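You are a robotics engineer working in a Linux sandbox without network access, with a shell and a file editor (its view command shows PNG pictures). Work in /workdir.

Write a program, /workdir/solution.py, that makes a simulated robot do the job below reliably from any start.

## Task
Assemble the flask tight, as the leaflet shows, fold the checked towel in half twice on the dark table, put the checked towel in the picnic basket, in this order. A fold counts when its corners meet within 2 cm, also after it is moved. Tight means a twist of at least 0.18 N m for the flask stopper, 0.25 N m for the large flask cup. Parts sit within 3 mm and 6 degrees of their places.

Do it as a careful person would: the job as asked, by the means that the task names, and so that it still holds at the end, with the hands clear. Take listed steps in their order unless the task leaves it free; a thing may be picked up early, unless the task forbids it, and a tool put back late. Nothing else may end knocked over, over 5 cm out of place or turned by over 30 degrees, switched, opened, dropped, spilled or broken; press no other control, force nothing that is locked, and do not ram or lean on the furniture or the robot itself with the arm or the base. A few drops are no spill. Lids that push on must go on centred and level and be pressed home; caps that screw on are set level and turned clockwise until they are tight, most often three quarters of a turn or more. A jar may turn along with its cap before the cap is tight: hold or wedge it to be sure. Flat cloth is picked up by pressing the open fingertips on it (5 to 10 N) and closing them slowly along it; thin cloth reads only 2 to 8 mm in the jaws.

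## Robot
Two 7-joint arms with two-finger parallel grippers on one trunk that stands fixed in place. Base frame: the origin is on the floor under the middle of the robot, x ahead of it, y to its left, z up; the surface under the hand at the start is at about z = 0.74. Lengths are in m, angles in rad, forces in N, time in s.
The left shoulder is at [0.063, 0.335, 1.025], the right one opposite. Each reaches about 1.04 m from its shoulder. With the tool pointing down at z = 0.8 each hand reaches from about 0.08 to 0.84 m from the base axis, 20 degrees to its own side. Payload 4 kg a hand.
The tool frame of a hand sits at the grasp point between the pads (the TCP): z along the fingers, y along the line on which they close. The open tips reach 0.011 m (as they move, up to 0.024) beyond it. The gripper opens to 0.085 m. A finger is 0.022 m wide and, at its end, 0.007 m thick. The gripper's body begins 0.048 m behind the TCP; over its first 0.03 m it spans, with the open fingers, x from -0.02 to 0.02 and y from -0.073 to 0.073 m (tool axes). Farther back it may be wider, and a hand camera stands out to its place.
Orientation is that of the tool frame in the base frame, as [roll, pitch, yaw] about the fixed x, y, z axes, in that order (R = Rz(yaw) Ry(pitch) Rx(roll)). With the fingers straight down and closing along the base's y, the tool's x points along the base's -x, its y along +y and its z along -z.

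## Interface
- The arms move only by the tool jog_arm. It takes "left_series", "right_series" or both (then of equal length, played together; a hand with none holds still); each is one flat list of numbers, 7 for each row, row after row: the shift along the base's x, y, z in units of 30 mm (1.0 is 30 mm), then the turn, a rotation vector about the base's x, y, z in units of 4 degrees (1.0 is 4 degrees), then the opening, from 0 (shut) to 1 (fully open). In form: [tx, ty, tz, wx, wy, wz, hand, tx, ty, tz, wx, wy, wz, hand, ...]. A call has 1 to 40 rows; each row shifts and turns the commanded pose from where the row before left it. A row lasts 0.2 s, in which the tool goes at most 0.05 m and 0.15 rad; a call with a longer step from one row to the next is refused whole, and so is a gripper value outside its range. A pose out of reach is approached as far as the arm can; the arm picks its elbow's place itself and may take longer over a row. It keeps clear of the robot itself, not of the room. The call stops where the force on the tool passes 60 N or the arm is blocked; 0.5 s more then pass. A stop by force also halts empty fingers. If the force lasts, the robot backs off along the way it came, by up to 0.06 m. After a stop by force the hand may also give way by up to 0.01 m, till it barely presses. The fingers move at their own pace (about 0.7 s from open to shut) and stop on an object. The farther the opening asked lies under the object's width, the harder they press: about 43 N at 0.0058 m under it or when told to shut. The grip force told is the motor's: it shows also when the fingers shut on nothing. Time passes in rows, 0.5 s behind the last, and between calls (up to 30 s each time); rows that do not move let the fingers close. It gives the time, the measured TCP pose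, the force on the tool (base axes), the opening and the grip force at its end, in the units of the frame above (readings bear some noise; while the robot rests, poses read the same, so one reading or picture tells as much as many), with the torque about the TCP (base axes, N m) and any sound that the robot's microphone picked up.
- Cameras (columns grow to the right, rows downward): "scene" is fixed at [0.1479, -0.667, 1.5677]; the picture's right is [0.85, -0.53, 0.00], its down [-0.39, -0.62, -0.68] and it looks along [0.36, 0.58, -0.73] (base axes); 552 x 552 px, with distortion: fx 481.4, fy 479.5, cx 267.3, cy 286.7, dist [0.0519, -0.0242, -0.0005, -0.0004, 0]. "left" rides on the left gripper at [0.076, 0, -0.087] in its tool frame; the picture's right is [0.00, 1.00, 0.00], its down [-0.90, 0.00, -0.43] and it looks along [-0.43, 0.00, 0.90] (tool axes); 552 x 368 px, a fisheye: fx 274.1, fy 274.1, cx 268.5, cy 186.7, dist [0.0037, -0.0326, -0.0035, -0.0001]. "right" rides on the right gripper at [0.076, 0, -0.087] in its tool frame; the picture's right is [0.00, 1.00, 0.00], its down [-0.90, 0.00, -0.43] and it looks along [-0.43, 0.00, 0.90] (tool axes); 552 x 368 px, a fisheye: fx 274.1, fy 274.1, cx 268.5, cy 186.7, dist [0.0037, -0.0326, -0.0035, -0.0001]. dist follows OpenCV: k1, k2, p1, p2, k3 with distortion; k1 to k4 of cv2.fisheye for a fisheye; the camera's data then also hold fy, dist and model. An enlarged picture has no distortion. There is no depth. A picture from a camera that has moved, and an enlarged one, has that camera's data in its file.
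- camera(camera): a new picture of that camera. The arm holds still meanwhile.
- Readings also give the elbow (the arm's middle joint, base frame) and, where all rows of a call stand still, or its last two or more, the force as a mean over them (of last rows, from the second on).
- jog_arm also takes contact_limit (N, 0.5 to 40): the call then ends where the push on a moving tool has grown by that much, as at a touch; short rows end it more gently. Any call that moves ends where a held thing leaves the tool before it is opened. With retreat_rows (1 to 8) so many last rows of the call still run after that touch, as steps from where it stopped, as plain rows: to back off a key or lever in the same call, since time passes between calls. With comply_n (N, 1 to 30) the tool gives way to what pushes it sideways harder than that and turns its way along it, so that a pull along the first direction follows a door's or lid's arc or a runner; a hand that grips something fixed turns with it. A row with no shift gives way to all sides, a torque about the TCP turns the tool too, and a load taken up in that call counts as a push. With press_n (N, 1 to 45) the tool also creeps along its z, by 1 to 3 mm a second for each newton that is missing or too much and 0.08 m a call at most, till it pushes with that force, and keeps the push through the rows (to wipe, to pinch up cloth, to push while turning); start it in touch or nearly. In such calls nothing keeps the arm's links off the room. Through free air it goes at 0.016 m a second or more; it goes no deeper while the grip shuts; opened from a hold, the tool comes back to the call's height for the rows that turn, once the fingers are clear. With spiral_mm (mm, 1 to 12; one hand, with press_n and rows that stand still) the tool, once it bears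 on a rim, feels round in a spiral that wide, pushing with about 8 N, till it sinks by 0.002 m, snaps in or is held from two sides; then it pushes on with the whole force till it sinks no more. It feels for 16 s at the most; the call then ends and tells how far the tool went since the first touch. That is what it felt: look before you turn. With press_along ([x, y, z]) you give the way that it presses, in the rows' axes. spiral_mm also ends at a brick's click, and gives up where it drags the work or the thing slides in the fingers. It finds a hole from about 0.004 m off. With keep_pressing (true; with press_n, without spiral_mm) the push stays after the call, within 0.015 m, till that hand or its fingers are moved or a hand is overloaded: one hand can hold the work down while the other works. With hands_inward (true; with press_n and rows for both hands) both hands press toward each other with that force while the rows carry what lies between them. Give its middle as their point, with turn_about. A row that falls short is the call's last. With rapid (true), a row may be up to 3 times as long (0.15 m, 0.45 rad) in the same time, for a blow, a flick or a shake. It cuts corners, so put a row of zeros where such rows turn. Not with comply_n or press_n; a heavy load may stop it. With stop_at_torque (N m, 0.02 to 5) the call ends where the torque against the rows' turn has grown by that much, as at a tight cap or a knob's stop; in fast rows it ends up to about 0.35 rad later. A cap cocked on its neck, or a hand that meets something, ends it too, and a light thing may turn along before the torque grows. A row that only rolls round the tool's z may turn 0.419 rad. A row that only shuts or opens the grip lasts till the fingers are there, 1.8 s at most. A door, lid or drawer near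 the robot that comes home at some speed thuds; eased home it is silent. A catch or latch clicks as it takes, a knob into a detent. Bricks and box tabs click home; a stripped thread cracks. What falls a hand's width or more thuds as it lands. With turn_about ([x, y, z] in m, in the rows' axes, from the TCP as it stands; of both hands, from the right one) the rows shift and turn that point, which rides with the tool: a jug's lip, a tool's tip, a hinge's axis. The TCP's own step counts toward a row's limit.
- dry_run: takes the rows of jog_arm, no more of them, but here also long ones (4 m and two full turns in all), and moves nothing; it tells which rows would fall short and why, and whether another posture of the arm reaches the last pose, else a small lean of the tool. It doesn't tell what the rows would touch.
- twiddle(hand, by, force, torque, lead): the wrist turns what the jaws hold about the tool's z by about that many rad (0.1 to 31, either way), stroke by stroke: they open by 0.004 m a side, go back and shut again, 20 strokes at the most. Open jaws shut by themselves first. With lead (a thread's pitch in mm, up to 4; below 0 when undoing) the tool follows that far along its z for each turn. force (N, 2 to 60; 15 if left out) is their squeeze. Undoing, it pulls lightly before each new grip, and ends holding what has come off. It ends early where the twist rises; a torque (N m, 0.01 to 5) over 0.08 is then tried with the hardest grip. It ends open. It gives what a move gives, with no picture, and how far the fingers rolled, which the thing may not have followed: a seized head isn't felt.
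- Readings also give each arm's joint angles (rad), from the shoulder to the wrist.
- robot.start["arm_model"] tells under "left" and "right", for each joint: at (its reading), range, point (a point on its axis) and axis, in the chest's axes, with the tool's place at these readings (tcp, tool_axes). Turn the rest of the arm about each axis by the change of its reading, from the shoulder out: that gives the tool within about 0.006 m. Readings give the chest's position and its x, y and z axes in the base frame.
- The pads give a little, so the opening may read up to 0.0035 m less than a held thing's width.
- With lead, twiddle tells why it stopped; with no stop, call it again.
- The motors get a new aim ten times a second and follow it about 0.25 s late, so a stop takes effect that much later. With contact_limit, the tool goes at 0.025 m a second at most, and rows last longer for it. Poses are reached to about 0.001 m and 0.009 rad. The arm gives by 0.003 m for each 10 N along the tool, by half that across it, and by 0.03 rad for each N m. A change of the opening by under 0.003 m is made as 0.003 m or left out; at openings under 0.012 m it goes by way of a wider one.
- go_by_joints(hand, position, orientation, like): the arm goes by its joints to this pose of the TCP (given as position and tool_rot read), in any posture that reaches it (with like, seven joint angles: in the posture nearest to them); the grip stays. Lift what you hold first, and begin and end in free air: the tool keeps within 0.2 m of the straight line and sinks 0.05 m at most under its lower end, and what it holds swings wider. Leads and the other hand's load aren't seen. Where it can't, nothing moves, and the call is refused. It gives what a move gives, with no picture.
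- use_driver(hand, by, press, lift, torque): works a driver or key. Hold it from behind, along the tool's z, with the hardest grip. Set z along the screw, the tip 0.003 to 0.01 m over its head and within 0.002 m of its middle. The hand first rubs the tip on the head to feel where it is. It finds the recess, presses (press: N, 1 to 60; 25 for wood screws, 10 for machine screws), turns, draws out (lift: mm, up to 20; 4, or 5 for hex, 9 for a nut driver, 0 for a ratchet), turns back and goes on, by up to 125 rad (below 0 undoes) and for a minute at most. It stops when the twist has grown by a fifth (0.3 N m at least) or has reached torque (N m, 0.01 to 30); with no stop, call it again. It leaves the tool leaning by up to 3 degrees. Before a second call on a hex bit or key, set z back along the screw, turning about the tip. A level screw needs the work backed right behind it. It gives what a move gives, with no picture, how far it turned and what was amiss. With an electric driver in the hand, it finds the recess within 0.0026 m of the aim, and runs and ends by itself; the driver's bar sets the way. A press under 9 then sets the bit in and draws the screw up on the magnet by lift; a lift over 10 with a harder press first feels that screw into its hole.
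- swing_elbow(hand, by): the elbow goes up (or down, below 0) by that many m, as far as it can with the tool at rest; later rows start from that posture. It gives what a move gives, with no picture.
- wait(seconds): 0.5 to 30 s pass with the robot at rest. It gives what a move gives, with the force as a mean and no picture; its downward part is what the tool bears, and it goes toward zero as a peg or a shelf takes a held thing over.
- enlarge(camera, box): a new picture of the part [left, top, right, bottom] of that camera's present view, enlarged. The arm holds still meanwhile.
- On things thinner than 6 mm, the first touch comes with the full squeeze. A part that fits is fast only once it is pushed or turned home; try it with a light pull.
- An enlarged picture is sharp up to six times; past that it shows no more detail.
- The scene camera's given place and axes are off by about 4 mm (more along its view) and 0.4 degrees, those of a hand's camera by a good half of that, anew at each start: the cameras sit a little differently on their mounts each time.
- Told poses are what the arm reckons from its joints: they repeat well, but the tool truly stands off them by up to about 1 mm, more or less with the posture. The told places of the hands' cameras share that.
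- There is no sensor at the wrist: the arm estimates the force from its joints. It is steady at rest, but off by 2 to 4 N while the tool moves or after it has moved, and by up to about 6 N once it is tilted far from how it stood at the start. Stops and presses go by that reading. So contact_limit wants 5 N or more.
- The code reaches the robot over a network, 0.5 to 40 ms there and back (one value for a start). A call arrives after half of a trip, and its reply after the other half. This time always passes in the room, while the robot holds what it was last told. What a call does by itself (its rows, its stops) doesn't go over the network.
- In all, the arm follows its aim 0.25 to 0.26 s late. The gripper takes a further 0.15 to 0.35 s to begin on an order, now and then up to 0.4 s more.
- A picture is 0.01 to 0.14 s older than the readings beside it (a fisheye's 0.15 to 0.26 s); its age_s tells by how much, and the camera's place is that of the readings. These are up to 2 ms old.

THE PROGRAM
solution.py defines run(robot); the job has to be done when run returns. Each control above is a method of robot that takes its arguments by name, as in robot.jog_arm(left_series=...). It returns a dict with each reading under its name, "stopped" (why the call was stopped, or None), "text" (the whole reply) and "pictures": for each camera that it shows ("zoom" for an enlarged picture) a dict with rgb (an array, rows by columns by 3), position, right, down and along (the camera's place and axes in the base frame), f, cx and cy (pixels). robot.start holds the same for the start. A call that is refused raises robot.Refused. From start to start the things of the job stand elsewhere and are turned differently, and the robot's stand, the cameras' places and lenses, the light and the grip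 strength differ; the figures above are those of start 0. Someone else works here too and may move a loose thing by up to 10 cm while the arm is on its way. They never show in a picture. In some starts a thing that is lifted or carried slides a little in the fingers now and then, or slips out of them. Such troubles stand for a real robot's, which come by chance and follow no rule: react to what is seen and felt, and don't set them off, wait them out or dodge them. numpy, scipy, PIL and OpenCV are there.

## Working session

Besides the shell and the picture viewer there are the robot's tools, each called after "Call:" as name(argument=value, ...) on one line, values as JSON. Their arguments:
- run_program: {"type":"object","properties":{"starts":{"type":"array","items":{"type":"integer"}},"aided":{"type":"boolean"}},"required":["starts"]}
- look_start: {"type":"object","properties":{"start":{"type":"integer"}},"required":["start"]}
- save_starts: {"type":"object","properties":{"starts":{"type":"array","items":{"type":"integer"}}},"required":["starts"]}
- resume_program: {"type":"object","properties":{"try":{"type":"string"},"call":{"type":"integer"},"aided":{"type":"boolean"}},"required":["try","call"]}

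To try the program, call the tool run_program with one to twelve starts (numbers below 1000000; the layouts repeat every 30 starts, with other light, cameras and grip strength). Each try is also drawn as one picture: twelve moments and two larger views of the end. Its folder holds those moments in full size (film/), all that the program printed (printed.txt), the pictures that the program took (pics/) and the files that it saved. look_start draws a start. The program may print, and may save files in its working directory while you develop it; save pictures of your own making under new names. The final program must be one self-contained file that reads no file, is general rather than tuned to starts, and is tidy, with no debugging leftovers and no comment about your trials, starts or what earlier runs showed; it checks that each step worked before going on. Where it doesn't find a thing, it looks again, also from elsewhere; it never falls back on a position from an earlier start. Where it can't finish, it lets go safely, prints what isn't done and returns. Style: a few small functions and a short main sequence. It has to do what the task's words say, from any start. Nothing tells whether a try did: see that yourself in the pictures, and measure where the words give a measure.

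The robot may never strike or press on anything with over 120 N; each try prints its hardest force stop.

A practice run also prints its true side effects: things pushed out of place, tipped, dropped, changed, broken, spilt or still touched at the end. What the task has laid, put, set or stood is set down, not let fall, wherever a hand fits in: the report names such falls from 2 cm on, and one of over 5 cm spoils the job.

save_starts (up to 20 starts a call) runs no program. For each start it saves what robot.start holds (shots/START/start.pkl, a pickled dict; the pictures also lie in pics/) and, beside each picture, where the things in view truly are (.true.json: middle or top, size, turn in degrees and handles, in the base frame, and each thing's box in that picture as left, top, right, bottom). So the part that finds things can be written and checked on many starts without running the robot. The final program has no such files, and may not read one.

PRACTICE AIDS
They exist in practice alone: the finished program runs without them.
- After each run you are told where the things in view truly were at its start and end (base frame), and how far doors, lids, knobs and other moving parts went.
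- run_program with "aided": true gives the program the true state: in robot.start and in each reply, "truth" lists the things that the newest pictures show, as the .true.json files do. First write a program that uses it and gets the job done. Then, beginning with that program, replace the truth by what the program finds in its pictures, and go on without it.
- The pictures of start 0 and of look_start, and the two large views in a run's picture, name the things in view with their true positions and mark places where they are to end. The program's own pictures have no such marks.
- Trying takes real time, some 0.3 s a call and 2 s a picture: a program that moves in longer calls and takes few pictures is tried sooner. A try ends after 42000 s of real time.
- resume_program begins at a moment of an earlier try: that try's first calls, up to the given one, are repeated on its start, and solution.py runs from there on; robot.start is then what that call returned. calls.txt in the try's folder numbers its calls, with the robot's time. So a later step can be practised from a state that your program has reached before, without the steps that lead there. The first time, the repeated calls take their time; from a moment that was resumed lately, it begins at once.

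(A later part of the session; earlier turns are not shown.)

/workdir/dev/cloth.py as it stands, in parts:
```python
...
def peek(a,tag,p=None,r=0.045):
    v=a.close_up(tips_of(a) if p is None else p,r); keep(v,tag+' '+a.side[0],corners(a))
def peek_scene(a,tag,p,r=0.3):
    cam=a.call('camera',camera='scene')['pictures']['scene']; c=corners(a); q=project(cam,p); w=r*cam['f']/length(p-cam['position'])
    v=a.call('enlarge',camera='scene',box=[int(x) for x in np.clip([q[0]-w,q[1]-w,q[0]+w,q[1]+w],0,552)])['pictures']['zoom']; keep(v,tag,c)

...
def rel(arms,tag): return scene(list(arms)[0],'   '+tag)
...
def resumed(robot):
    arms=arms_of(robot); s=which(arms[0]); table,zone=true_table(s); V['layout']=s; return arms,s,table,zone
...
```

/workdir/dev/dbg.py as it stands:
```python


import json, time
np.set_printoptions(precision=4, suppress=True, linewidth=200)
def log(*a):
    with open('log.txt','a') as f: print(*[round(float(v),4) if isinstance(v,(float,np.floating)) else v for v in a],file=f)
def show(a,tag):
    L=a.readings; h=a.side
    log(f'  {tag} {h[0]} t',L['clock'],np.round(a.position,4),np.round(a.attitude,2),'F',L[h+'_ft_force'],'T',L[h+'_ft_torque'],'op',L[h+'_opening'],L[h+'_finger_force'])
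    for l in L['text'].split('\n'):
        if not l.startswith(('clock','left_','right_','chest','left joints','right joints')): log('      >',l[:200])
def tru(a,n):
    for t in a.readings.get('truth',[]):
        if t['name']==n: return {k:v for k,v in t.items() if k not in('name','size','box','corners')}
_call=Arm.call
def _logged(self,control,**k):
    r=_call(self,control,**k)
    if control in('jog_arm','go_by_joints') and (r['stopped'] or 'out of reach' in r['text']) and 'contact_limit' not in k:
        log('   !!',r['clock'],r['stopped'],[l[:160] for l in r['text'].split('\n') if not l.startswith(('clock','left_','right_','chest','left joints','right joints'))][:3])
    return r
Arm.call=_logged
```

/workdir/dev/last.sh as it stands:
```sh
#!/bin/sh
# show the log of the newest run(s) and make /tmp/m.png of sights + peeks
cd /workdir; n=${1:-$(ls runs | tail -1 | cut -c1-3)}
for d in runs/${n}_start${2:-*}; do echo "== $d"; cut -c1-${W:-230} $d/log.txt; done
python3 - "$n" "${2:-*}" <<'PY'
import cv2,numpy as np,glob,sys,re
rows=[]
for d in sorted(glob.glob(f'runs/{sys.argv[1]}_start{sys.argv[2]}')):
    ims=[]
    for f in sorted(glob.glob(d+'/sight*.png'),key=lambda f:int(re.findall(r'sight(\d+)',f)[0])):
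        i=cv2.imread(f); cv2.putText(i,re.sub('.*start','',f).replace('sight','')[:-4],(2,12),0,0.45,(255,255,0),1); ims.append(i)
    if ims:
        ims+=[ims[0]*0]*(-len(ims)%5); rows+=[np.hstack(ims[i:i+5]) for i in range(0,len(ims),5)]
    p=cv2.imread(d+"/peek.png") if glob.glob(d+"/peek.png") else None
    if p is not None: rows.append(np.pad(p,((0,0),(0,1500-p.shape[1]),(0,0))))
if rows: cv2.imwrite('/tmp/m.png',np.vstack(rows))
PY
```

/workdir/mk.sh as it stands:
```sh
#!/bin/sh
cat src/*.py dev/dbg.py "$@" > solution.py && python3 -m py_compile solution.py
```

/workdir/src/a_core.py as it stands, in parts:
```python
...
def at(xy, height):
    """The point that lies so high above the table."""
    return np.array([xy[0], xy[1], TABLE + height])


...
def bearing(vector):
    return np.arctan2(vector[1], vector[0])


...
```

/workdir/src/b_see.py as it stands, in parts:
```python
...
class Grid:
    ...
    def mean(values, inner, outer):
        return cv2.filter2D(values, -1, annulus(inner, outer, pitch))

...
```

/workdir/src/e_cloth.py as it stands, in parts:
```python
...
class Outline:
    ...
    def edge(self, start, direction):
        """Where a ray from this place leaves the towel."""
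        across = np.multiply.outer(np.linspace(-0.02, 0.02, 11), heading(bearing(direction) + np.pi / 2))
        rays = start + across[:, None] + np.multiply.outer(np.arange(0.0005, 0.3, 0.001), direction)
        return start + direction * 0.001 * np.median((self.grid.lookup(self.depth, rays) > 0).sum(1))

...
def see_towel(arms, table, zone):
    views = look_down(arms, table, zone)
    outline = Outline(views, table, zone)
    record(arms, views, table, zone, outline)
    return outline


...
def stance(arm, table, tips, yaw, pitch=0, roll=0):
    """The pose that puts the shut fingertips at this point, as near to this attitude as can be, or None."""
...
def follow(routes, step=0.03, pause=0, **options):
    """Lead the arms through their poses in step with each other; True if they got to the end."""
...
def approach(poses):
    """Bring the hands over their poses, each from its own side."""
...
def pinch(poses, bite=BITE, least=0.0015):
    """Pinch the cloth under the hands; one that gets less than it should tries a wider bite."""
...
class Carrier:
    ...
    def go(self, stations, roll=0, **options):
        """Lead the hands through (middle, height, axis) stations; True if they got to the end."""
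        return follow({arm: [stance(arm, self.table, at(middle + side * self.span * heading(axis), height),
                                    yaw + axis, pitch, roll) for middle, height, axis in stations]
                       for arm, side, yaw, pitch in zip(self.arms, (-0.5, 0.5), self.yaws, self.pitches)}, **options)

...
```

View /tmp/m.png

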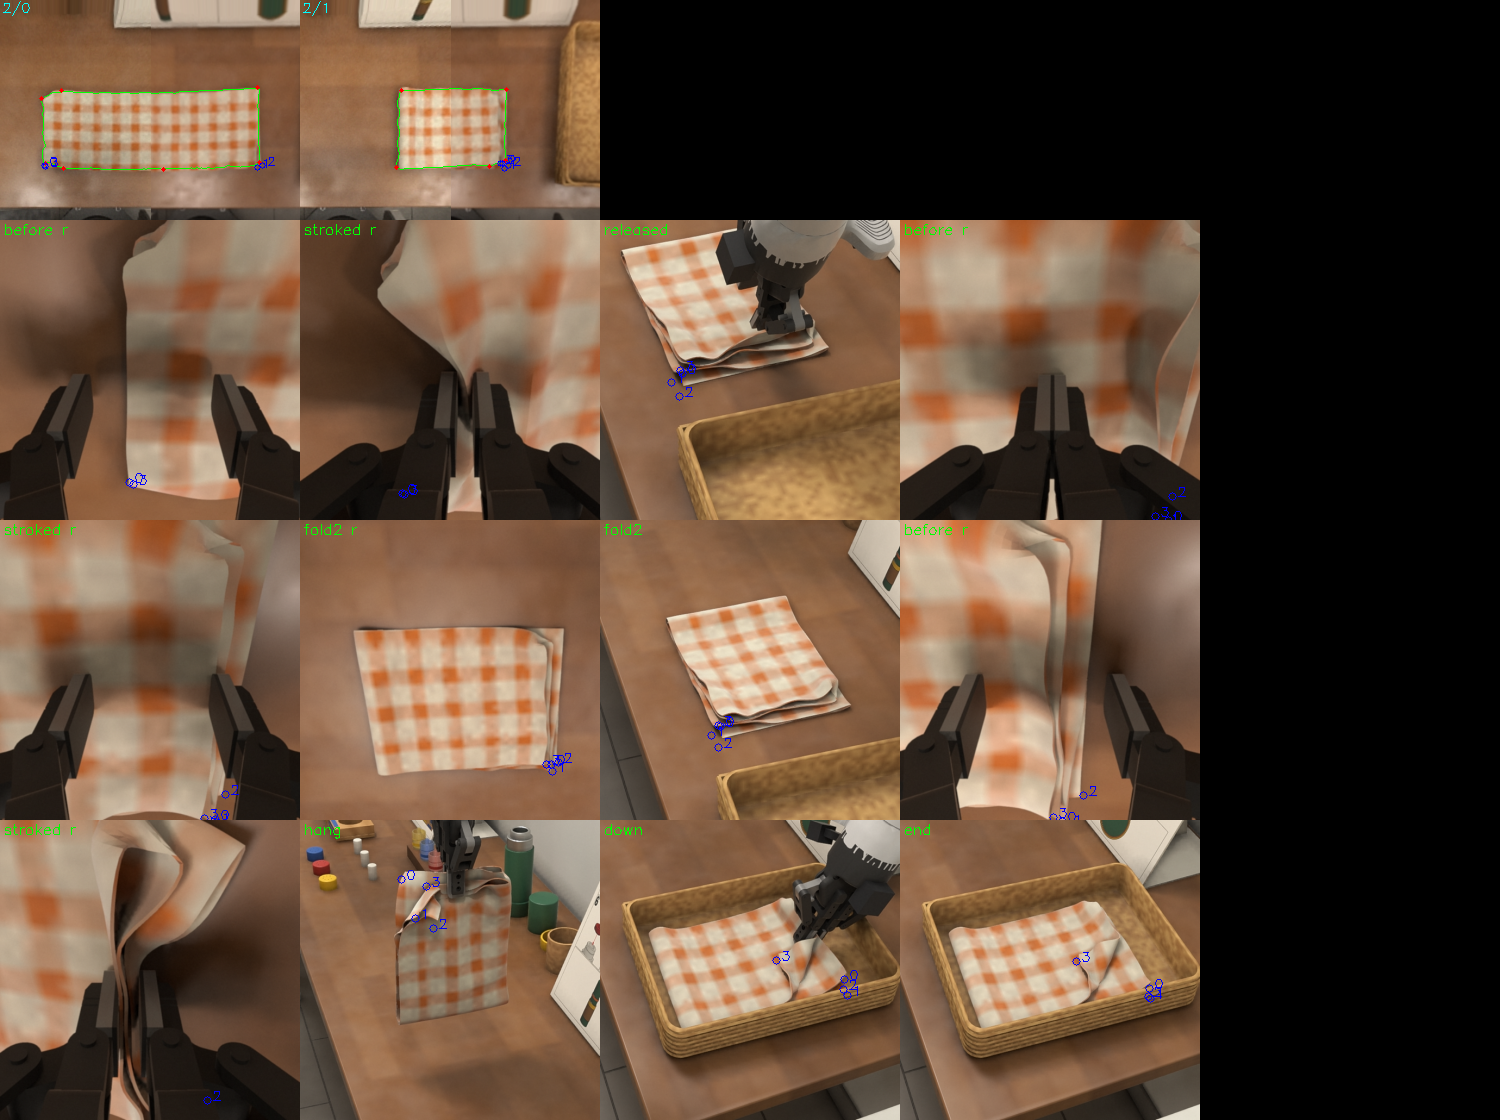

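```bash
cd /workdir; cp src/f_towel.py dev/old_f_flip.py; cat > dev/x14.py <<'E'
def run(robot):
    arms,s,table,zone=resumed(robot); L,R=arms
    outline=see_towel(arms,table,zone)
    far,near=arms; yaw=bearing(outline.ahead)
    middle=np.mean([outline.edge(outline.centre+0.04*outline.ahead,end) for end in (outline.left,-outline.left)],0)
    C=outline.edge(middle,outline.ahead)-0.014*outline.ahead; A=outline.edge(middle,-outline.ahead)
    pose=stance(far,table,at(C,0),yaw,-0.1); approach({far:pose}); pinch({far:pose},0.046,0.003)
    att=np.array([0,0.55,0]); near.go(at(A+[-0.1,-0.1],0.12),att); near.go(at(A+[-0.07,0],0.09),att,pause=2)
    for dx,h in ((0,0.05),(0,0.08),(0,0.11),(0.03,0.11),(0.03,0.14),(0.0,0.17)):
        follow({far:[stance(far,table,at(C+[dx,0],h),yaw,-0.1)]},step=0.02,pause=2)
        tag='%d %d'%(dx*1000,h*1000); rel(arms,tag); peek_scene(far,tag,at((A+C)/2,0.05),0.2); peek(near,tag,at(A+[0.02,0],0.02),0.11)
E
./mk.sh dev/layouts.py dev/cloth.py dev/x14.py
```

```text
(no output)
```

Call:
resume_program(try="034_start2", call=160, aided=true)

```text
start 2: the program ran to its end; ended at 339 s after 47 calls; force stops 0; side effects: picnic towel is still touched; picture: runs/048_start2/film.png
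truly, at the start (base frame, m): tea flask middle [0.514, 0.281, 0.821], turned 170.0 degrees; cork sleeve middle [0.651, 0.192, 0.77], turned -117.0 degrees; grip band middle [0.392, 0.292, 0.749], turned -10.0 degrees; shoulder ring middle [0.513, 0.378, 0.745], turned 99.0 degrees; leaf infuser middle [0.707, 0.432, 0.765], turned 135.0 degrees; stopper seal middle [0.559, 0.093, 0.746], turned -3.0 degrees; small flask cup middle [0.542, 0.171, 0.764], turned -117.0 degrees; flask stopper middle [0.611, 0.275, 0.751], turned -125.0 degrees; large flask cup middle [0.635, 0.383, 0.771], turned -4.0 degrees; checked towel middle [0.547, -0.132, 0.762], its own corners [[0.534, -0.098, 0.741], [0.655, -0.196, 0.772], [0.568, -0.145, 0.798], [0.458, -0.041, 0.741]], 23% lying open; dark table top [0.58, 0.41, 0.74], turned -90.0 degrees; picnic basket top [0.512, -0.433, 0.745], turned -93.0 degrees; flask leaflet middle [0.757, -0.14, 0.883], turned -89.0 degrees
truly, at the end (base frame, m): tea flask middle [0.74, 0.37, 0.821], turned -130.0 degrees; cork sleeve middle [0.74, 0.15, 0.77], turned -49.0 degrees; grip band middle [0.759, 0.219, 0.749], turned -113.0 degrees; shoulder ring middle [0.75, 0.49, 0.745], turned 176.0 degrees; leaf infuser middle [0.707, 0.432, 0.765], turned 135.0 degrees; stopper seal middle [0.6, 0.489, 0.746], turned 108.0 degrees; small flask cup middle [0.641, 0.419, 0.764], turned -66.0 degrees; flask stopper middle [0.67, 0.49, 0.752], turned -14.0 degrees; large flask cup middle [0.759, 0.29, 0.771], turned 82.0 degrees; checked towel middle [0.503, 0.002, 0.804], its own corners [[0.455, 0.111, 0.741], [0.451, -0.09, 0.755], [0.456, -0.101, 0.741], [0.452, 0.108, 0.741]], 22% lying open; dark table top [0.58, 0.41, 0.74], turned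 -90.0 degrees; picnic basket top [0.512, -0.433, 0.745], turned -93.0 degrees; flask leaflet middle [0.757, -0.14, 0.883], turned -89.0 degrees
```

```bash
cd /workdir && dev/last.sh; cp $(ls -d runs/* | tail -1)/peek.png /tmp/m.png
```

```text
== runs/048_start2
SIGHT 0 size [159. 438.] area 0.496 miss [18, 10, 13, 2] t 313.0 real 12 [[406,212,1],[402,-215,15],[407,-225,1],[404,210,1]] open 0.5 
    hover 316.8 | l [542  -1  12] att [ 0.  -0.1 -0. ] op 46.5 F 0 Fz 0.0
    closed 323.5 | l [544  -3   3] att [ 0.  -0.1 -0. ] op 3.6 F 28 Fz 9.3
    lifted 46 325.7 | l [541  -1  16] att [ 0.  -0.1 -0. ] op 3.3 F 28 Fz -1.1
   0 50 t 331.5 real 77 [[423,205,1],[426,-198,15],[432,-208,1],[421,203,1]] open 0.46 
   0 80 t 332.9 real 84 [[428,187,1],[431,-179,15],[436,-189,1],[425,185,1]] open 0.41 
   0 110 t 334.3 real 92 [[433,160,1],[434,-155,15],[439,-165,1],[430,157,1]] open 0.36 
   30 110 t 335.7 real 99 [[434,137,1],[436,-132,15],[439,-142,1],[432,134,1]] open 0.34 
   30 140 t 337.1 real 107 [[448,117,1],[448,-108,15],[451,-119,1],[446,113,1]] open 0.29 
   0 170 t 338.8 real 116 [[455,111,1],[451,-90,15],[456,-101,1],[452,108,1]] open 0.22 
```

View /tmp/m.png

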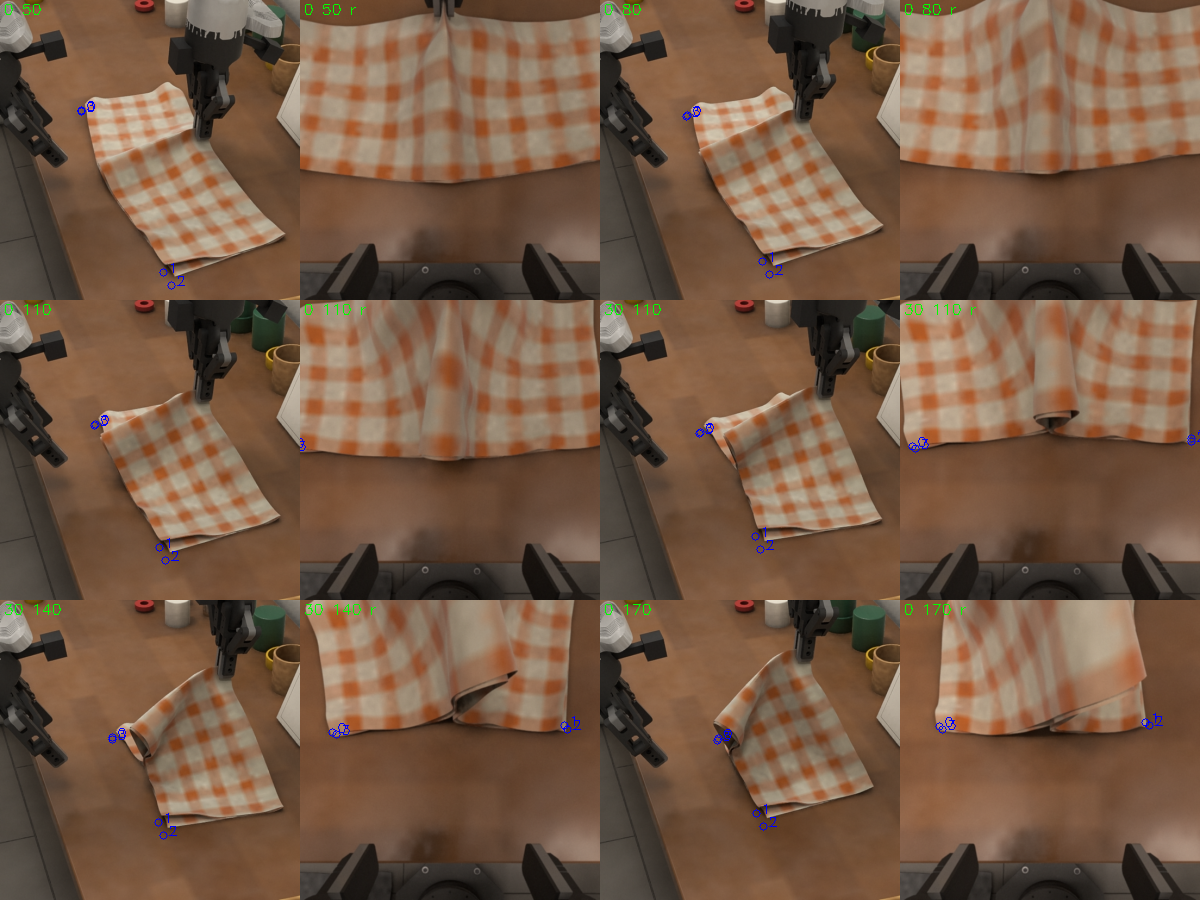

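```bash
cd /workdir && ls . src dev && wc -l src/*.py && cat src/a_core.py
```

```text
.:
__pycache__
dev
mk.sh
pics
runs
shots
solution.py
src
start0

dev:
cam.py
cloth.py
common.py
dbg.py
last.sh
layouts.py
lib0.py
mont.py
old_cloth.py
old_e_towel.py
old_f_centre2.py
old_f_clamp.py
old_f_flip.py
old_f_tablead.py
re_outline.py
t1.py
t10.py
t11.py
t2.py
t3.py
t4.py
t5.py
t6.py
t7.py
t8.py
t9.py
tab.py
var.py
x1.py
x10.py
x11.py
x12.py
x13.py
x14.py
x2.py
x3.py
x4.py
x5.py
x6.py
x7.py
x8.py
x9.py

src:
a_core.py
b_see.py
c_table.py
d_flask.py
e_cloth.py
f_towel.py
  244 src/a_core.py
  131 src/b_see.py
  158 src/c_table.py
  336 src/d_flask.py
  269 src/e_cloth.py
  162 src/f_towel.py
 1300 total
"""Assemble the tea flask, fold the checked towel twice and lay it in the picnic basket."""
from collections import namedtuple

import cv2
import numpy as np
from scipy import ndimage, optimize
from scipy.spatial.transform import Rotation

TABLE = 0.74                                # height of the table top
JAWS = 0.085                                # widest opening
LENS = np.array([0.076, 0.0, -0.087])       # hand camera in the tool frame
PALM = 0.047                                # from the TCP back to the gripper's body
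UPPER, FORE = 0.421, 0.314                  # lengths of upper arm and forearm
UP = np.array([0.0, 0.0, 1.0])
FLIP = np.diag([1.0, -1.0, -1.0])


class Failure(Exception):
    """A step could not be done."""


class Mishap(Failure):
    """A step went wrong, but is worth another try."""


# ---------------------------------------------------------------- geometry

def at(xy, height):
    """The point that lies so high above the table."""
    return np.array([xy[0], xy[1], TABLE + height])


def heading(angle):
    return np.array([np.cos(angle), np.sin(angle)])


def bearing(vector):
    return np.arctan2(vector[1], vector[0])


def wrap(angle):
    return (angle + np.pi) % (2 * np.pi) - np.pi


def length(vector):
    return np.linalg.norm(vector, axis=-1)


def tool_axes(attitude):
    """Tool frame for (yaw, pitch, roll). At zero it points down with its camera on the +x side;
    pitch swings the fingertips toward the camera's side, roll swings them to the left of it."""
    yaw, pitch, roll = attitude
    return Rotation.from_euler("ZYX", [yaw, -pitch, roll]).as_matrix() @ FLIP


def tip_reach(width):
    """How far the fingertips stand beyond the TCP at this opening."""
    return np.sqrt(0.0575 ** 2 - (width / 2 - 0.0052) ** 2) - 0.0333


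# ---------------------------------------------------------------- arms

class Arm:
    """One arm with its gripper and camera; both arms share one dict of readings."""

    def __init__(self, robot, side, readings):
        self.robot, self.side, self.readings = robot, side, readings
        self.winding = -1 if side == "left" else 1
        self.shoulder = np.array([0.06, -0.33 * self.winding, 1.025])
        self.width = min(self.opening, JAWS)
        self.lens_error = np.zeros(3)
        self.load = self.wood = None
        self.lens = self.picture()
        self.lens_axes = {name: self.axes.T @ self.lens[name] for name in ("right", "down", "along")}
        self.resync()

    def read(self, name):
        return np.array(self.readings[f"{self.side}_{name}"])

    @property
    def position(self):
        return self.read("position")

    @property
    def axes(self):
        return Rotation.from_euler("xyz", self.read("tool_rot")).as_matrix()

    @property
    def opening(self):
        return float(self.read("opening"))

    def call(self, control, **arguments):
        reply = getattr(self.robot, control)(**arguments)
        self.readings.update(reply)
        return reply

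    def resync(self):
        """Take the measured pose as the commanded one, with the yaw wound as the last joint is."""
        yaw, pitch, roll = Rotation.from_matrix(self.axes @ FLIP).as_euler("ZYX")
        wrist = self.position - 0.31 * self.axes[:, 2]
        wound = bearing(wrist - self.read("elbow")) + self.winding * self.read("joint angles")[6]
        self.aim = self.position
        self.attitude = np.array([wound + wrap(yaw - wound), -pitch, roll])

    def posture(self, position, attitude, margin=0.0):
        """The joint angles for a pose with the elbow straight up, or None if it is too near or too far."""
        axes = tool_axes(attitude)
        span = position - 0.31 * axes[:, 2] - self.shoulder
        reach = length(span)
        if not 0.245 + margin < reach < 0.735 - margin:
            return None
        lean = np.arccos(span[2] / reach) - np.arccos((reach ** 2 + UPPER ** 2 - FORE ** 2) / (2 * UPPER * reach))
        bend = np.arccos((reach ** 2 - UPPER ** 2 - FORE ** 2) / (2 * UPPER * FORE))
        forearm = Rotation.from_euler("ZY", [bearing(span), lean + bend])
        roll, flex, spin = (forearm.inv() * Rotation.from_matrix(axes @ np.diag([-1, -1, 1]))).as_euler("ZYZ")
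        if abs(roll) > np.pi / 2:
            roll, flex, spin = wrap(roll + np.pi), -flex, wrap(spin + np.pi)
        return np.array([bearing(span) * self.winding, lean, 0, bend, -roll * self.winding, flex, -spin * self.winding])

    def reaches(self, position, attitude, margin=0.015):
        """Whether the arm gets to this pose with some play left in its joints."""
        joints = self.posture(position, attitude, margin)
        return joints is not None and abs(joints[5]) < 1.95 and abs(attitude[0] - joints[0] * self.winding) < 2.7

    def swing(self, position, attitude):
        """Go to a pose by the joints, ending with the elbow up."""
        self.call("go_by_joints", hand=self.side, position=[float(value) for value in position],
                  orientation=Rotation.from_matrix(tool_axes(attitude)).as_euler("xyz").tolist(),
                  like=self.posture(position, attitude).tolist())
        self.aim, self.attitude = np.array(position), np.array(attitude)

    def rows(self, poses, widths=None):
        """Rows of jog_arm that lead through these (position, attitude) poses."""
        rows, here, axes = [], self.aim, tool_axes(self.attitude)
        for (position, attitude), width in zip(poses, widths or [self.width] * len(poses)):
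            turned = tool_axes(attitude)
            turn = Rotation.from_matrix(turned @ axes.T).as_rotvec(degrees=True)
            rows += [*(position - here) / 0.03, *turn / 4, width / JAWS]
            here, axes = position, turned
        return [float(value) for value in rows]

    def line(self, position=None, attitude=None, step=0.04, count=None, start=None):
        """Evenly spaced poses from the present (or the given) pose to another."""
        here, held = start or (self.aim, self.attitude)
        position = here if position is None else np.asarray(position, float)
        attitude = held if attitude is None else np.asarray(attitude, float)
        count = count or int(max(length(position - here) / step, np.abs(attitude - held).sum() / 0.14)) + 1
        return [(here + (position - here) * k / count, held + (attitude - held) * k / count)
                for k in range(1, count + 1)]

    def go(self, position=None, attitude=None, step=0.04, pause=0, **options):
        poses = self.line(position, attitude, step)
        return play({self: poses + poses[-1:] * pause}, **options)

    def grip(self, width):
        self.width = float(np.clip(width, 0, JAWS))
        return self.go()

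    def settle(self, position, attitude):
        """Go to a pose and trim away what the joints' friction leaves over."""
        self.go(position, attitude, pause=1)
        for _ in range(4):
            miss = position - self.position
            lean = Rotation.from_matrix(tool_axes(attitude) @ self.axes.T).as_rotvec()
            if length(miss[:2]) < 0.0004 and length(lean[:2]) < 0.005:
                break
            row = [*0.7 * miss / 0.03, *0.5 * np.degrees(lean) / 4, self.width / JAWS]
            self.call("jog_arm", **{f"{self.side}_series": [float(value) for value in row]})

    def picture(self):
        return self.call("camera", camera=self.side)["pictures"][self.side]

    def close_up(self, centre, radius):
        """An enlarged picture of the level disc around this point."""
        camera = dict(self.lens, position=self.position + self.axes @ LENS,
                      **{name: self.axes @ axis for name, axis in self.lens_axes.items()})
        outline = project(camera, centre + radius * SPOKES)
        box = np.clip([outline.min(0), outline.max(0)], 0, camera["rgb"].shape[1::-1]).ravel()
        return self.call("enlarge", camera=self.side, box=[int(v) for v in box])["pictures"]["zoom"]


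def play(paths, **options):
    """Move one arm or both through their poses; True if all of them were reached."""
    count = max(map(len, paths.values()))
    paths = {arm: poses + poses[-1:] * (count - len(poses)) for arm, poses in paths.items()}
    for first in range(0, count, 40):
        part = {arm: poses[first:first + 40] for arm, poses in paths.items()}
        series = {f"{arm.side}_series": arm.rows(poses) for arm, poses in part.items()}
        reply = next(iter(paths)).call("jog_arm", **series, **options)
        arrived = not reply["stopped"] and "out of reach" not in reply["text"]
        for arm, poses in part.items():
            arm.aim, arm.attitude = poses[-1]
            if not arrived or "press_n" in options:
                arm.resync()
        if not arrived:
            return False
    return True


# ---------------------------------------------------------------- pictures

SPOKES = np.array([[*heading(angle), 0] for angle in np.linspace(0, 2 * np.pi, 72, endpoint=False)])


def project(camera, points):
    """Pixel (column, row) of base-frame points."""
    offset = np.asarray(points) - camera["position"]
    x, y, z = (offset @ camera[name] for name in ("right", "down", "along"))
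    if camera.get("model") == "fisheye":
        off_axis = np.hypot(x, y) + 1e-9
        angle = np.arctan2(off_axis, z)
        scale = angle * np.polyval([*camera["dist"][::-1], 1], angle ** 2) / off_axis
    else:
        scale = 1 / np.maximum(z, 1e-6)
    return np.stack([camera["cx"] + camera["f"] * x * scale,
                     camera["cy"] + camera.get("fy", camera["f"]) * y * scale], -1)


def sample(camera, points, image=None):
    """What the picture (or an image of the same view) shows at a 2-d array of points."""
    image = camera["rgb"] if image is None else image
    pixels = project(camera, points).astype(np.float32)
    return cv2.remap(image.astype(np.float32), pixels, None, cv2.INTER_LINEAR, borderMode=cv2.BORDER_REPLICATE)


def rim_contrast(camera, centre, radii):
    """For each radius, how strongly the colour changes across that circle, all the way round."""
    polar = np.sqrt(sample(camera, centre + SPOKES[:, None] * radii[:, None]))
    return length(np.gradient(cv2.GaussianBlur(polar, (7, 1), 1.3), axis=1).mean(0))


def fit_rims(camera, guess, rims, span=0.006):
    """Centre of the level concentric rims near the guess, and how clear they are."""
    def contrast(shift, pitch):
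        radii = np.arange(min(rims) - 0.0012, max(rims) + 0.0012, pitch)
        profile = rim_contrast(camera, guess + np.append(shift, 0) / 1000, radii)
        return sum(profile[np.abs(radii - rim) < 0.0007].max() for rim in rims)

    steps = np.arange(-span, span + 1e-6, 0.001) * 1000
    rough = max((np.array([x, y]) for x in steps for y in steps), key=lambda shift: contrast(shift, 0.0004))
    simplex = rough + [[0, 0], [0.5, 0], [0, 0.5]]
    best = optimize.minimize(lambda shift: -contrast(shift, 0.0001), rough, method="Nelder-Mead",
                             options={"initial_simplex": simplex, "xatol": 0.02, "fatol": 1e-3})
    return guess + np.append(best.x, 0) / 1000, -best.fun
```

```bash
cd /workdir && cat src/e_cloth.py
```

```text
# ---------------------------------------------------------------- seeing the towel

LONG, SHORT = 0.43, 0.313                   # the towel's sides
CHECK = 0.0391                              # the period of its checks
Zone = namedtuple("Zone", "far y")          # where the towel is worked on: its far limit and its middle


def look_down(arms, table, zone):
    """Pictures from both hands, high over the near and the far part of the zone, so that no glare is in all."""
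    for arm in arms:
        arm.width = JAWS
    follow({arm: [(draw_in(arm, at(arm.aim, max(arm.aim[2] - TABLE, 0.2)), arm.attitude), arm.attitude)]
            for arm in arms}, step=0.045)
    views = []
    for ahead, pitch in ((0.07, 0.4), (0.24, 0)):
        attitude = np.array([0, pitch, 0])
        follow({arm: [(lens_over(at((table.front + ahead, zone.y - 0.17 * arm.winding), 0), attitude, 0.42), attitude)]
                for arm in arms}, step=0.045, pause=3)
        views += [arm.picture() for arm in arms]
    return views


def towel_cells(light, red, blue):
    """The towel's cells, from several level views. One blend of the tones evens out its checks and cancels glare."""
    blend = np.ma.median(light - 1.5 * blue - 0.5 * red, 0).filled(-1)
    dots = ((red > 0.08) & (blue < -0.1) & (light > -0.3)).any(0).filled(False)
    cream = ((red < -0.17) & (red + blue < -0.03) & (light > -0.5)).mean(0).filled(0) > 0.4
    wicker = morph(np.ma.median(red + blue, 0).filled(0) < -0.25, cv2.MORPH_OPEN, 5)
    checked = morph(dots, cv2.MORPH_DILATE, 21) & morph(cream, cv2.MORPH_DILATE, 17) & ~wicker
    bare = ~morph(cream, cv2.MORPH_DILATE, 12) & (np.abs(blend) < 0.25)
    level = ndimage.gaussian_filter(blend * bare, 12) / (ndimage.gaussian_filter(1.0 * bare, 12) + 1e-6)
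    cells = morph(checked & ((blend - level > 0.16) | cream), cv2.MORPH_OPEN, 1)
    pieces = blobs(morph(morph(cells, cv2.MORPH_CLOSE, 2), cv2.MORPH_OPEN, 2))
    if not pieces or pieces[0].sum() < 1000:
        raise Mishap("the towel is not to be seen")
    return ndimage.binary_fill_holes(pieces[0])


class Outline:
    """The towel as seen from above: the cells that it covers, and which way its checks run."""

    def __init__(self, views, table, zone):
        self.grid = grid = Grid((table.front - 0.05, zone.y - 0.62), (table.front + 0.45, zone.y + 0.45), 0.002)
        points = grid.level(0.003)
        seen = np.array([in_view(view, points) for view in views]) & (grid.xy[..., 0] > table.front - 0.02)
        seen &= table.grid.lookup(table.to_tall, grid.xy) > 0.003
        layers = [tones(cv2.blur(sample(view, points), (2, 2)), wood_colour(view)) for view in views]
        light, red, blue = (np.ma.array(tone, mask=~seen) for tone in np.moveaxis(layers, -1, 0))
        self.mask = towel_cells(light, red, blue)
        self.area = self.mask.sum() * grid.pitch ** 2
        self.depth = (ndimage.distance_transform_edt(self.mask) - ndimage.distance_transform_edt(~self.mask)) * grid.pitch
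        checks = red.mean(0).filled(0)
        checks = (checks - checks[self.mask].mean()) * self.mask
        waves = {angle: np.exp(2j * np.pi / CHECK * grid.xy @ heading(angle)) for angle in np.arange(12) * np.pi / 12}
        self.grain = sum(np.exp(4j * angle) * np.abs(ndimage.gaussian_filter(checks * wave, 10)) ** 2
                         for angle, wave in waves.items())
        cells = cv2.findNonZero(self.mask.astype(np.uint8))
        self.vertices = self.places(cv2.approxPolyDP(cv2.convexHull(cells), 4, True))
        box = self.places(cv2.boxPoints(cv2.minAreaRect(cells)))
        self.centre = box.mean(0)
        self.ahead = max(box - np.roll(box, 1, 0), key=lambda side: side[0] / length(side))
        self.ahead /= length(self.ahead)
        self.left = heading(bearing(self.ahead) + np.pi / 2)
        self.size = np.ptp(box @ np.transpose([self.ahead, self.left]), axis=0)

    def places(self, cells):
        return self.grid.low + cells.reshape(-1, 2)[:, ::-1] * self.grid.pitch

    def edge(self, start, direction):
        """Where a ray from this place leaves the towel."""
        across = np.multiply.outer(np.linspace(-0.02, 0.02, 11), heading(bearing(direction) + np.pi / 2))
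        rays = start + across[:, None] + np.multiply.outer(np.arange(0.0005, 0.3, 0.001), direction)
        return start + direction * 0.001 * np.median((self.grid.lookup(self.depth, rays) > 0).sum(1))

    def inside(self, xy, inset, front):
        """The place nearest to this one that lies so far inside the towel, on the table."""
        places = self.grid.xy[(self.depth >= min(inset, self.depth.max())) & (self.grid.xy[..., 0] > front + 0.022)]
        if not len(places):
            raise Failure("the towel hangs off the table")
        return places[np.argmin(length(places - xy))]

    def hem_likeness(self, first, second):
        """How much the line between two vertices looks like a long hem: its length, its course and the checks."""
        line = np.linspace(first, second, 13)[2:-2]
        grain = self.grid.lookup(self.grain, line)
        along = np.mean(np.cos(np.angle(grain) - 4 * bearing(second - first)))
        astray = np.mean(np.abs(self.grid.lookup(self.depth, line)))
        return along - abs(length(second - first) - 0.42) / 0.08 - astray / 0.03

    def missing(self, ahead, left):
        """How far the towel stays away from a corner of the box round it."""
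        corner = self.centre + (ahead * self.size[0] * self.ahead + left * self.size[1] * self.left) / 2
        return -float(self.grid.lookup(self.depth, corner))


def see_towel(arms, table, zone):
    views = look_down(arms, table, zone)
    outline = Outline(views, table, zone)
    record(arms, views, table, zone, outline)
    return outline


# ---------------------------------------------------------------- handling cloth

BITE = 0.05                                 # how much cloth a pinch gathers
ABREAST = -np.pi / 2                        # bearing from the left hand to the right one when they are side by side
TILTS = sorted(((pitch, roll) for pitch in np.arange(-0.9, 1, 0.1) for roll in np.arange(-0.9, 1, 0.1)),
               key=lambda tilt: np.hypot(*tilt))[:250]


def tips_of(arm):
    return arm.position + tip_reach(arm.width) * arm.axes[:, 2]


def stance(arm, table, tips, yaw, pitch=0, roll=0):
    """The pose that puts the shut fingertips at this point, as near to this attitude as can be, or None."""
    for turn in (0, 0.3, -0.3, 0.7, -0.7, 1.2, -1.2):
        for tilt in TILTS:
            attitude = np.array([yaw + turn, pitch + tilt[0], roll + tilt[1]])
            position = tips + 0.011 * abs(np.sin(attitude[1])) * UP - tip_reach(0) * tool_axes(attitude)[:, 2]
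            if (arm.reaches(position, attitude) and arm.posture(position, attitude)[5] > 0.2
                    and hand_room(table, [(position, attitude)], BITE) > 0.003):
                return position, attitude
    return None


def follow(routes, step=0.03, pause=0, **options):
    """Lead the arms through their poses in step with each other; True if they got to the end."""
    paths = {arm: [(arm.aim, arm.attitude)] for arm in routes}
    for goals in zip(*routes.values()):
        if any(goal is None for goal in goals):
            raise Mishap("the towel is out of reach")
        count = max(len(arm.line(*goal, step, start=paths[arm][-1])) for arm, goal in zip(routes, goals))
        for arm, goal in zip(routes, goals):
            paths[arm] += arm.line(*goal, count=count, start=paths[arm][-1])
    return play({arm: poses[1:] + poses[-1:] * pause for arm, poses in paths.items()}, **options)


def lift(arms, height, **options):
    return follow({arm: [(arm.aim + height * UP, arm.attitude)] for arm in arms}, **options)


def arms_gap(poses):
    """The least distance between the middle lines of the two forearms and hands in these poses."""
    lines = []
    for arm, (position, attitude) in poses.items():
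        along = tool_axes(attitude)[:, 2]
        wrist, lean = position - 0.31 * along, arm.posture(position, attitude)[1]
        elbow = arm.shoulder + UPPER * np.append(np.sin(lean) * heading(bearing(wrist - arm.shoulder)), np.cos(lean))
        lines.append(np.vstack([np.linspace(elbow, wrist, 9), np.linspace(wrist, position - 0.1 * along, 6)]))
    return length(lines[0][:, None] - lines[1]).min()


def holding(arms, least=0.0015):
    return [arm for arm in arms if arm.width == 0 and arm.opening > least]


def gather(poses, bite):
    """Press the open fingertips on the cloth, close them along it and lift it a little."""
    for arm in poses:
        if arm.width == 0:
            arm.go(poses[arm][0] + 0.004 * UP)
        arm.width = bite
    follow({arm: [(position + height * UP, attitude) for height in (0.03, 0.008)]
            for arm, (position, attitude) in poses.items()}, pause=2)
    st(poses, "hover")
    widths = [bite] * 5 + [*np.arange(bite - 0.006, 0.002, -0.006), 0, 0, 0]
    rows = [float(value) for width in widths for value in (0, 0, 0, 0, 0, 0, width / JAWS)]
    next(iter(poses)).call("jog_arm", **{f"{arm.side}_series": rows for arm in poses},
                           press_n=V.get("press", 9), press_along=[0, 0, -1])
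    for arm in poses:
        arm.width = 0
        arm.resync()
    st(poses, "closed")
    lift(poses, 0.004, pause=2)
    lift(poses, 0.016, step=0.015, pause=1)
    st(poses, "lifted %d" % (1000 * bite))


def approach(poses):
    """Bring the hands over their poses, each from its own side."""
    if any(pose is None for pose in poses.values()):
        raise Mishap("the towel is out of reach")
    for arm in poses:
        arm.width = BITE
    if not follow({arm: [(draw_in(arm, position + [0, -0.07 * arm.winding, 0.17], attitude), attitude),
                         (position + 0.06 * UP, attitude)] for arm, (position, attitude) in poses.items()}, step=0.045):
        raise Mishap("the hands were stopped on their way to the towel")


def pinch(poses, bite=BITE, least=0.0015):
    """Pinch the cloth under the hands; one that gets less than it should tries a wider bite."""
    for wider in (0, 0.005, 0.012, 0.02):
        gather({arm: pose for arm, pose in poses.items() if not holding([arm], least)}, bite + wider)
        if len(holding(poses, least)) == len(poses):
            return
    release(list(poses))
    raise Mishap("the fingers did not get the towel")


def release(arms, width=0.022):
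    if not arms:
        return
    for arm in arms:
        arm.width = width
    lift(arms, 0)
    follow({arm: [(arm.aim - 0.07 * arm.axes[:, 2], arm.attitude)] for arm in arms}, step=0.02)


class Carrier:
    """Two hands that hold the towel between them and turn with it."""

    def __init__(self, arms, table, pitches=(0, 0)):
        self.arms, self.table, self.pitches = arms, table, pitches
        self.yaws = [arm.attitude[0] - self.axis for arm in arms]
        self.span = self.distance

    @property
    def middle(self):
        return np.mean([tips_of(arm)[:2] for arm in self.arms], 0)

    @property
    def distance(self):
        return length(tips_of(self.arms[1]) - tips_of(self.arms[0]))

    @property
    def axis(self):
        return ABREAST + wrap(bearing(tips_of(self.arms[1]) - tips_of(self.arms[0])) - ABREAST)

    def go(self, stations, roll=0, **options):
        """Lead the hands through (middle, height, axis) stations; True if they got to the end."""
        return follow({arm: [stance(arm, self.table, at(middle + side * self.span * heading(axis), height),
                                    yaw + axis, pitch, roll) for middle, height, axis in stations]
                       for arm, side, yaw, pitch in zip(self.arms, (-0.5, 0.5), self.yaws, self.pitches)}, **options)

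    def carry(self, stations, **options):
        if not self.go(stations, **options) or len(holding(self.arms)) < 2:
            raise Mishap("the towel did not follow both hands")

    def stretch(self, zone):
        """Lift the towel over the zone and draw the hands apart till it is taut."""
        over = np.array([self.table.front + 0.12, zone.y])
        self.span -= 0.01
        self.carry([(self.middle, 0.2, (self.axis + ABREAST) / 2), (over, 0.38, ABREAST)], step=0.04)
        self.span = 0.53
        self.go([(over, 0.38, ABREAST)], contact_limit=5)
        self.span = self.distance - 0.008
        st(self.arms, f"taut {self.span:.3f}")

    def lay(self, y, hang, end, height=0.004, turn=0):
        """Let the towel hang before the table and draw it up over the edge, which smooths it, as far as x = end."""
        front = self.table.front
        self.carry([(np.array([x, y]), z, ABREAST + share * turn) for x, z, share in
                    ((front - 0.03, hang + 0.02, 0), (front - 0.035, 0.45 * hang, 0), (front + 0.05, 0.06, 0),
                     (end - 0.03, height + 0.02, 0.8), (end, height, 1))])
        rel(self.arms, "laid")


def trail(arm, other, table, zone):
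    """Lay the towel out with one hand, from that arm's side of the zone to the other."""
    rest(other, table)
    x = table.front + 0.15
    stations = [(tips_of(arm), 0.25)] + [((x, zone.y + arm.winding * y), z) for y, z in
                                         ((-0.2, 0.46), (-0.1, 0.4), (0.17, 0.06), (0.24, 0.015))]
    follow({arm: [stance(arm, table, at(xy, z), bearing(xy[:2] - arm.shoulder[:2])) for xy, z in stations]}, step=0.04)
    release([arm])
    rest(arm, table)
```

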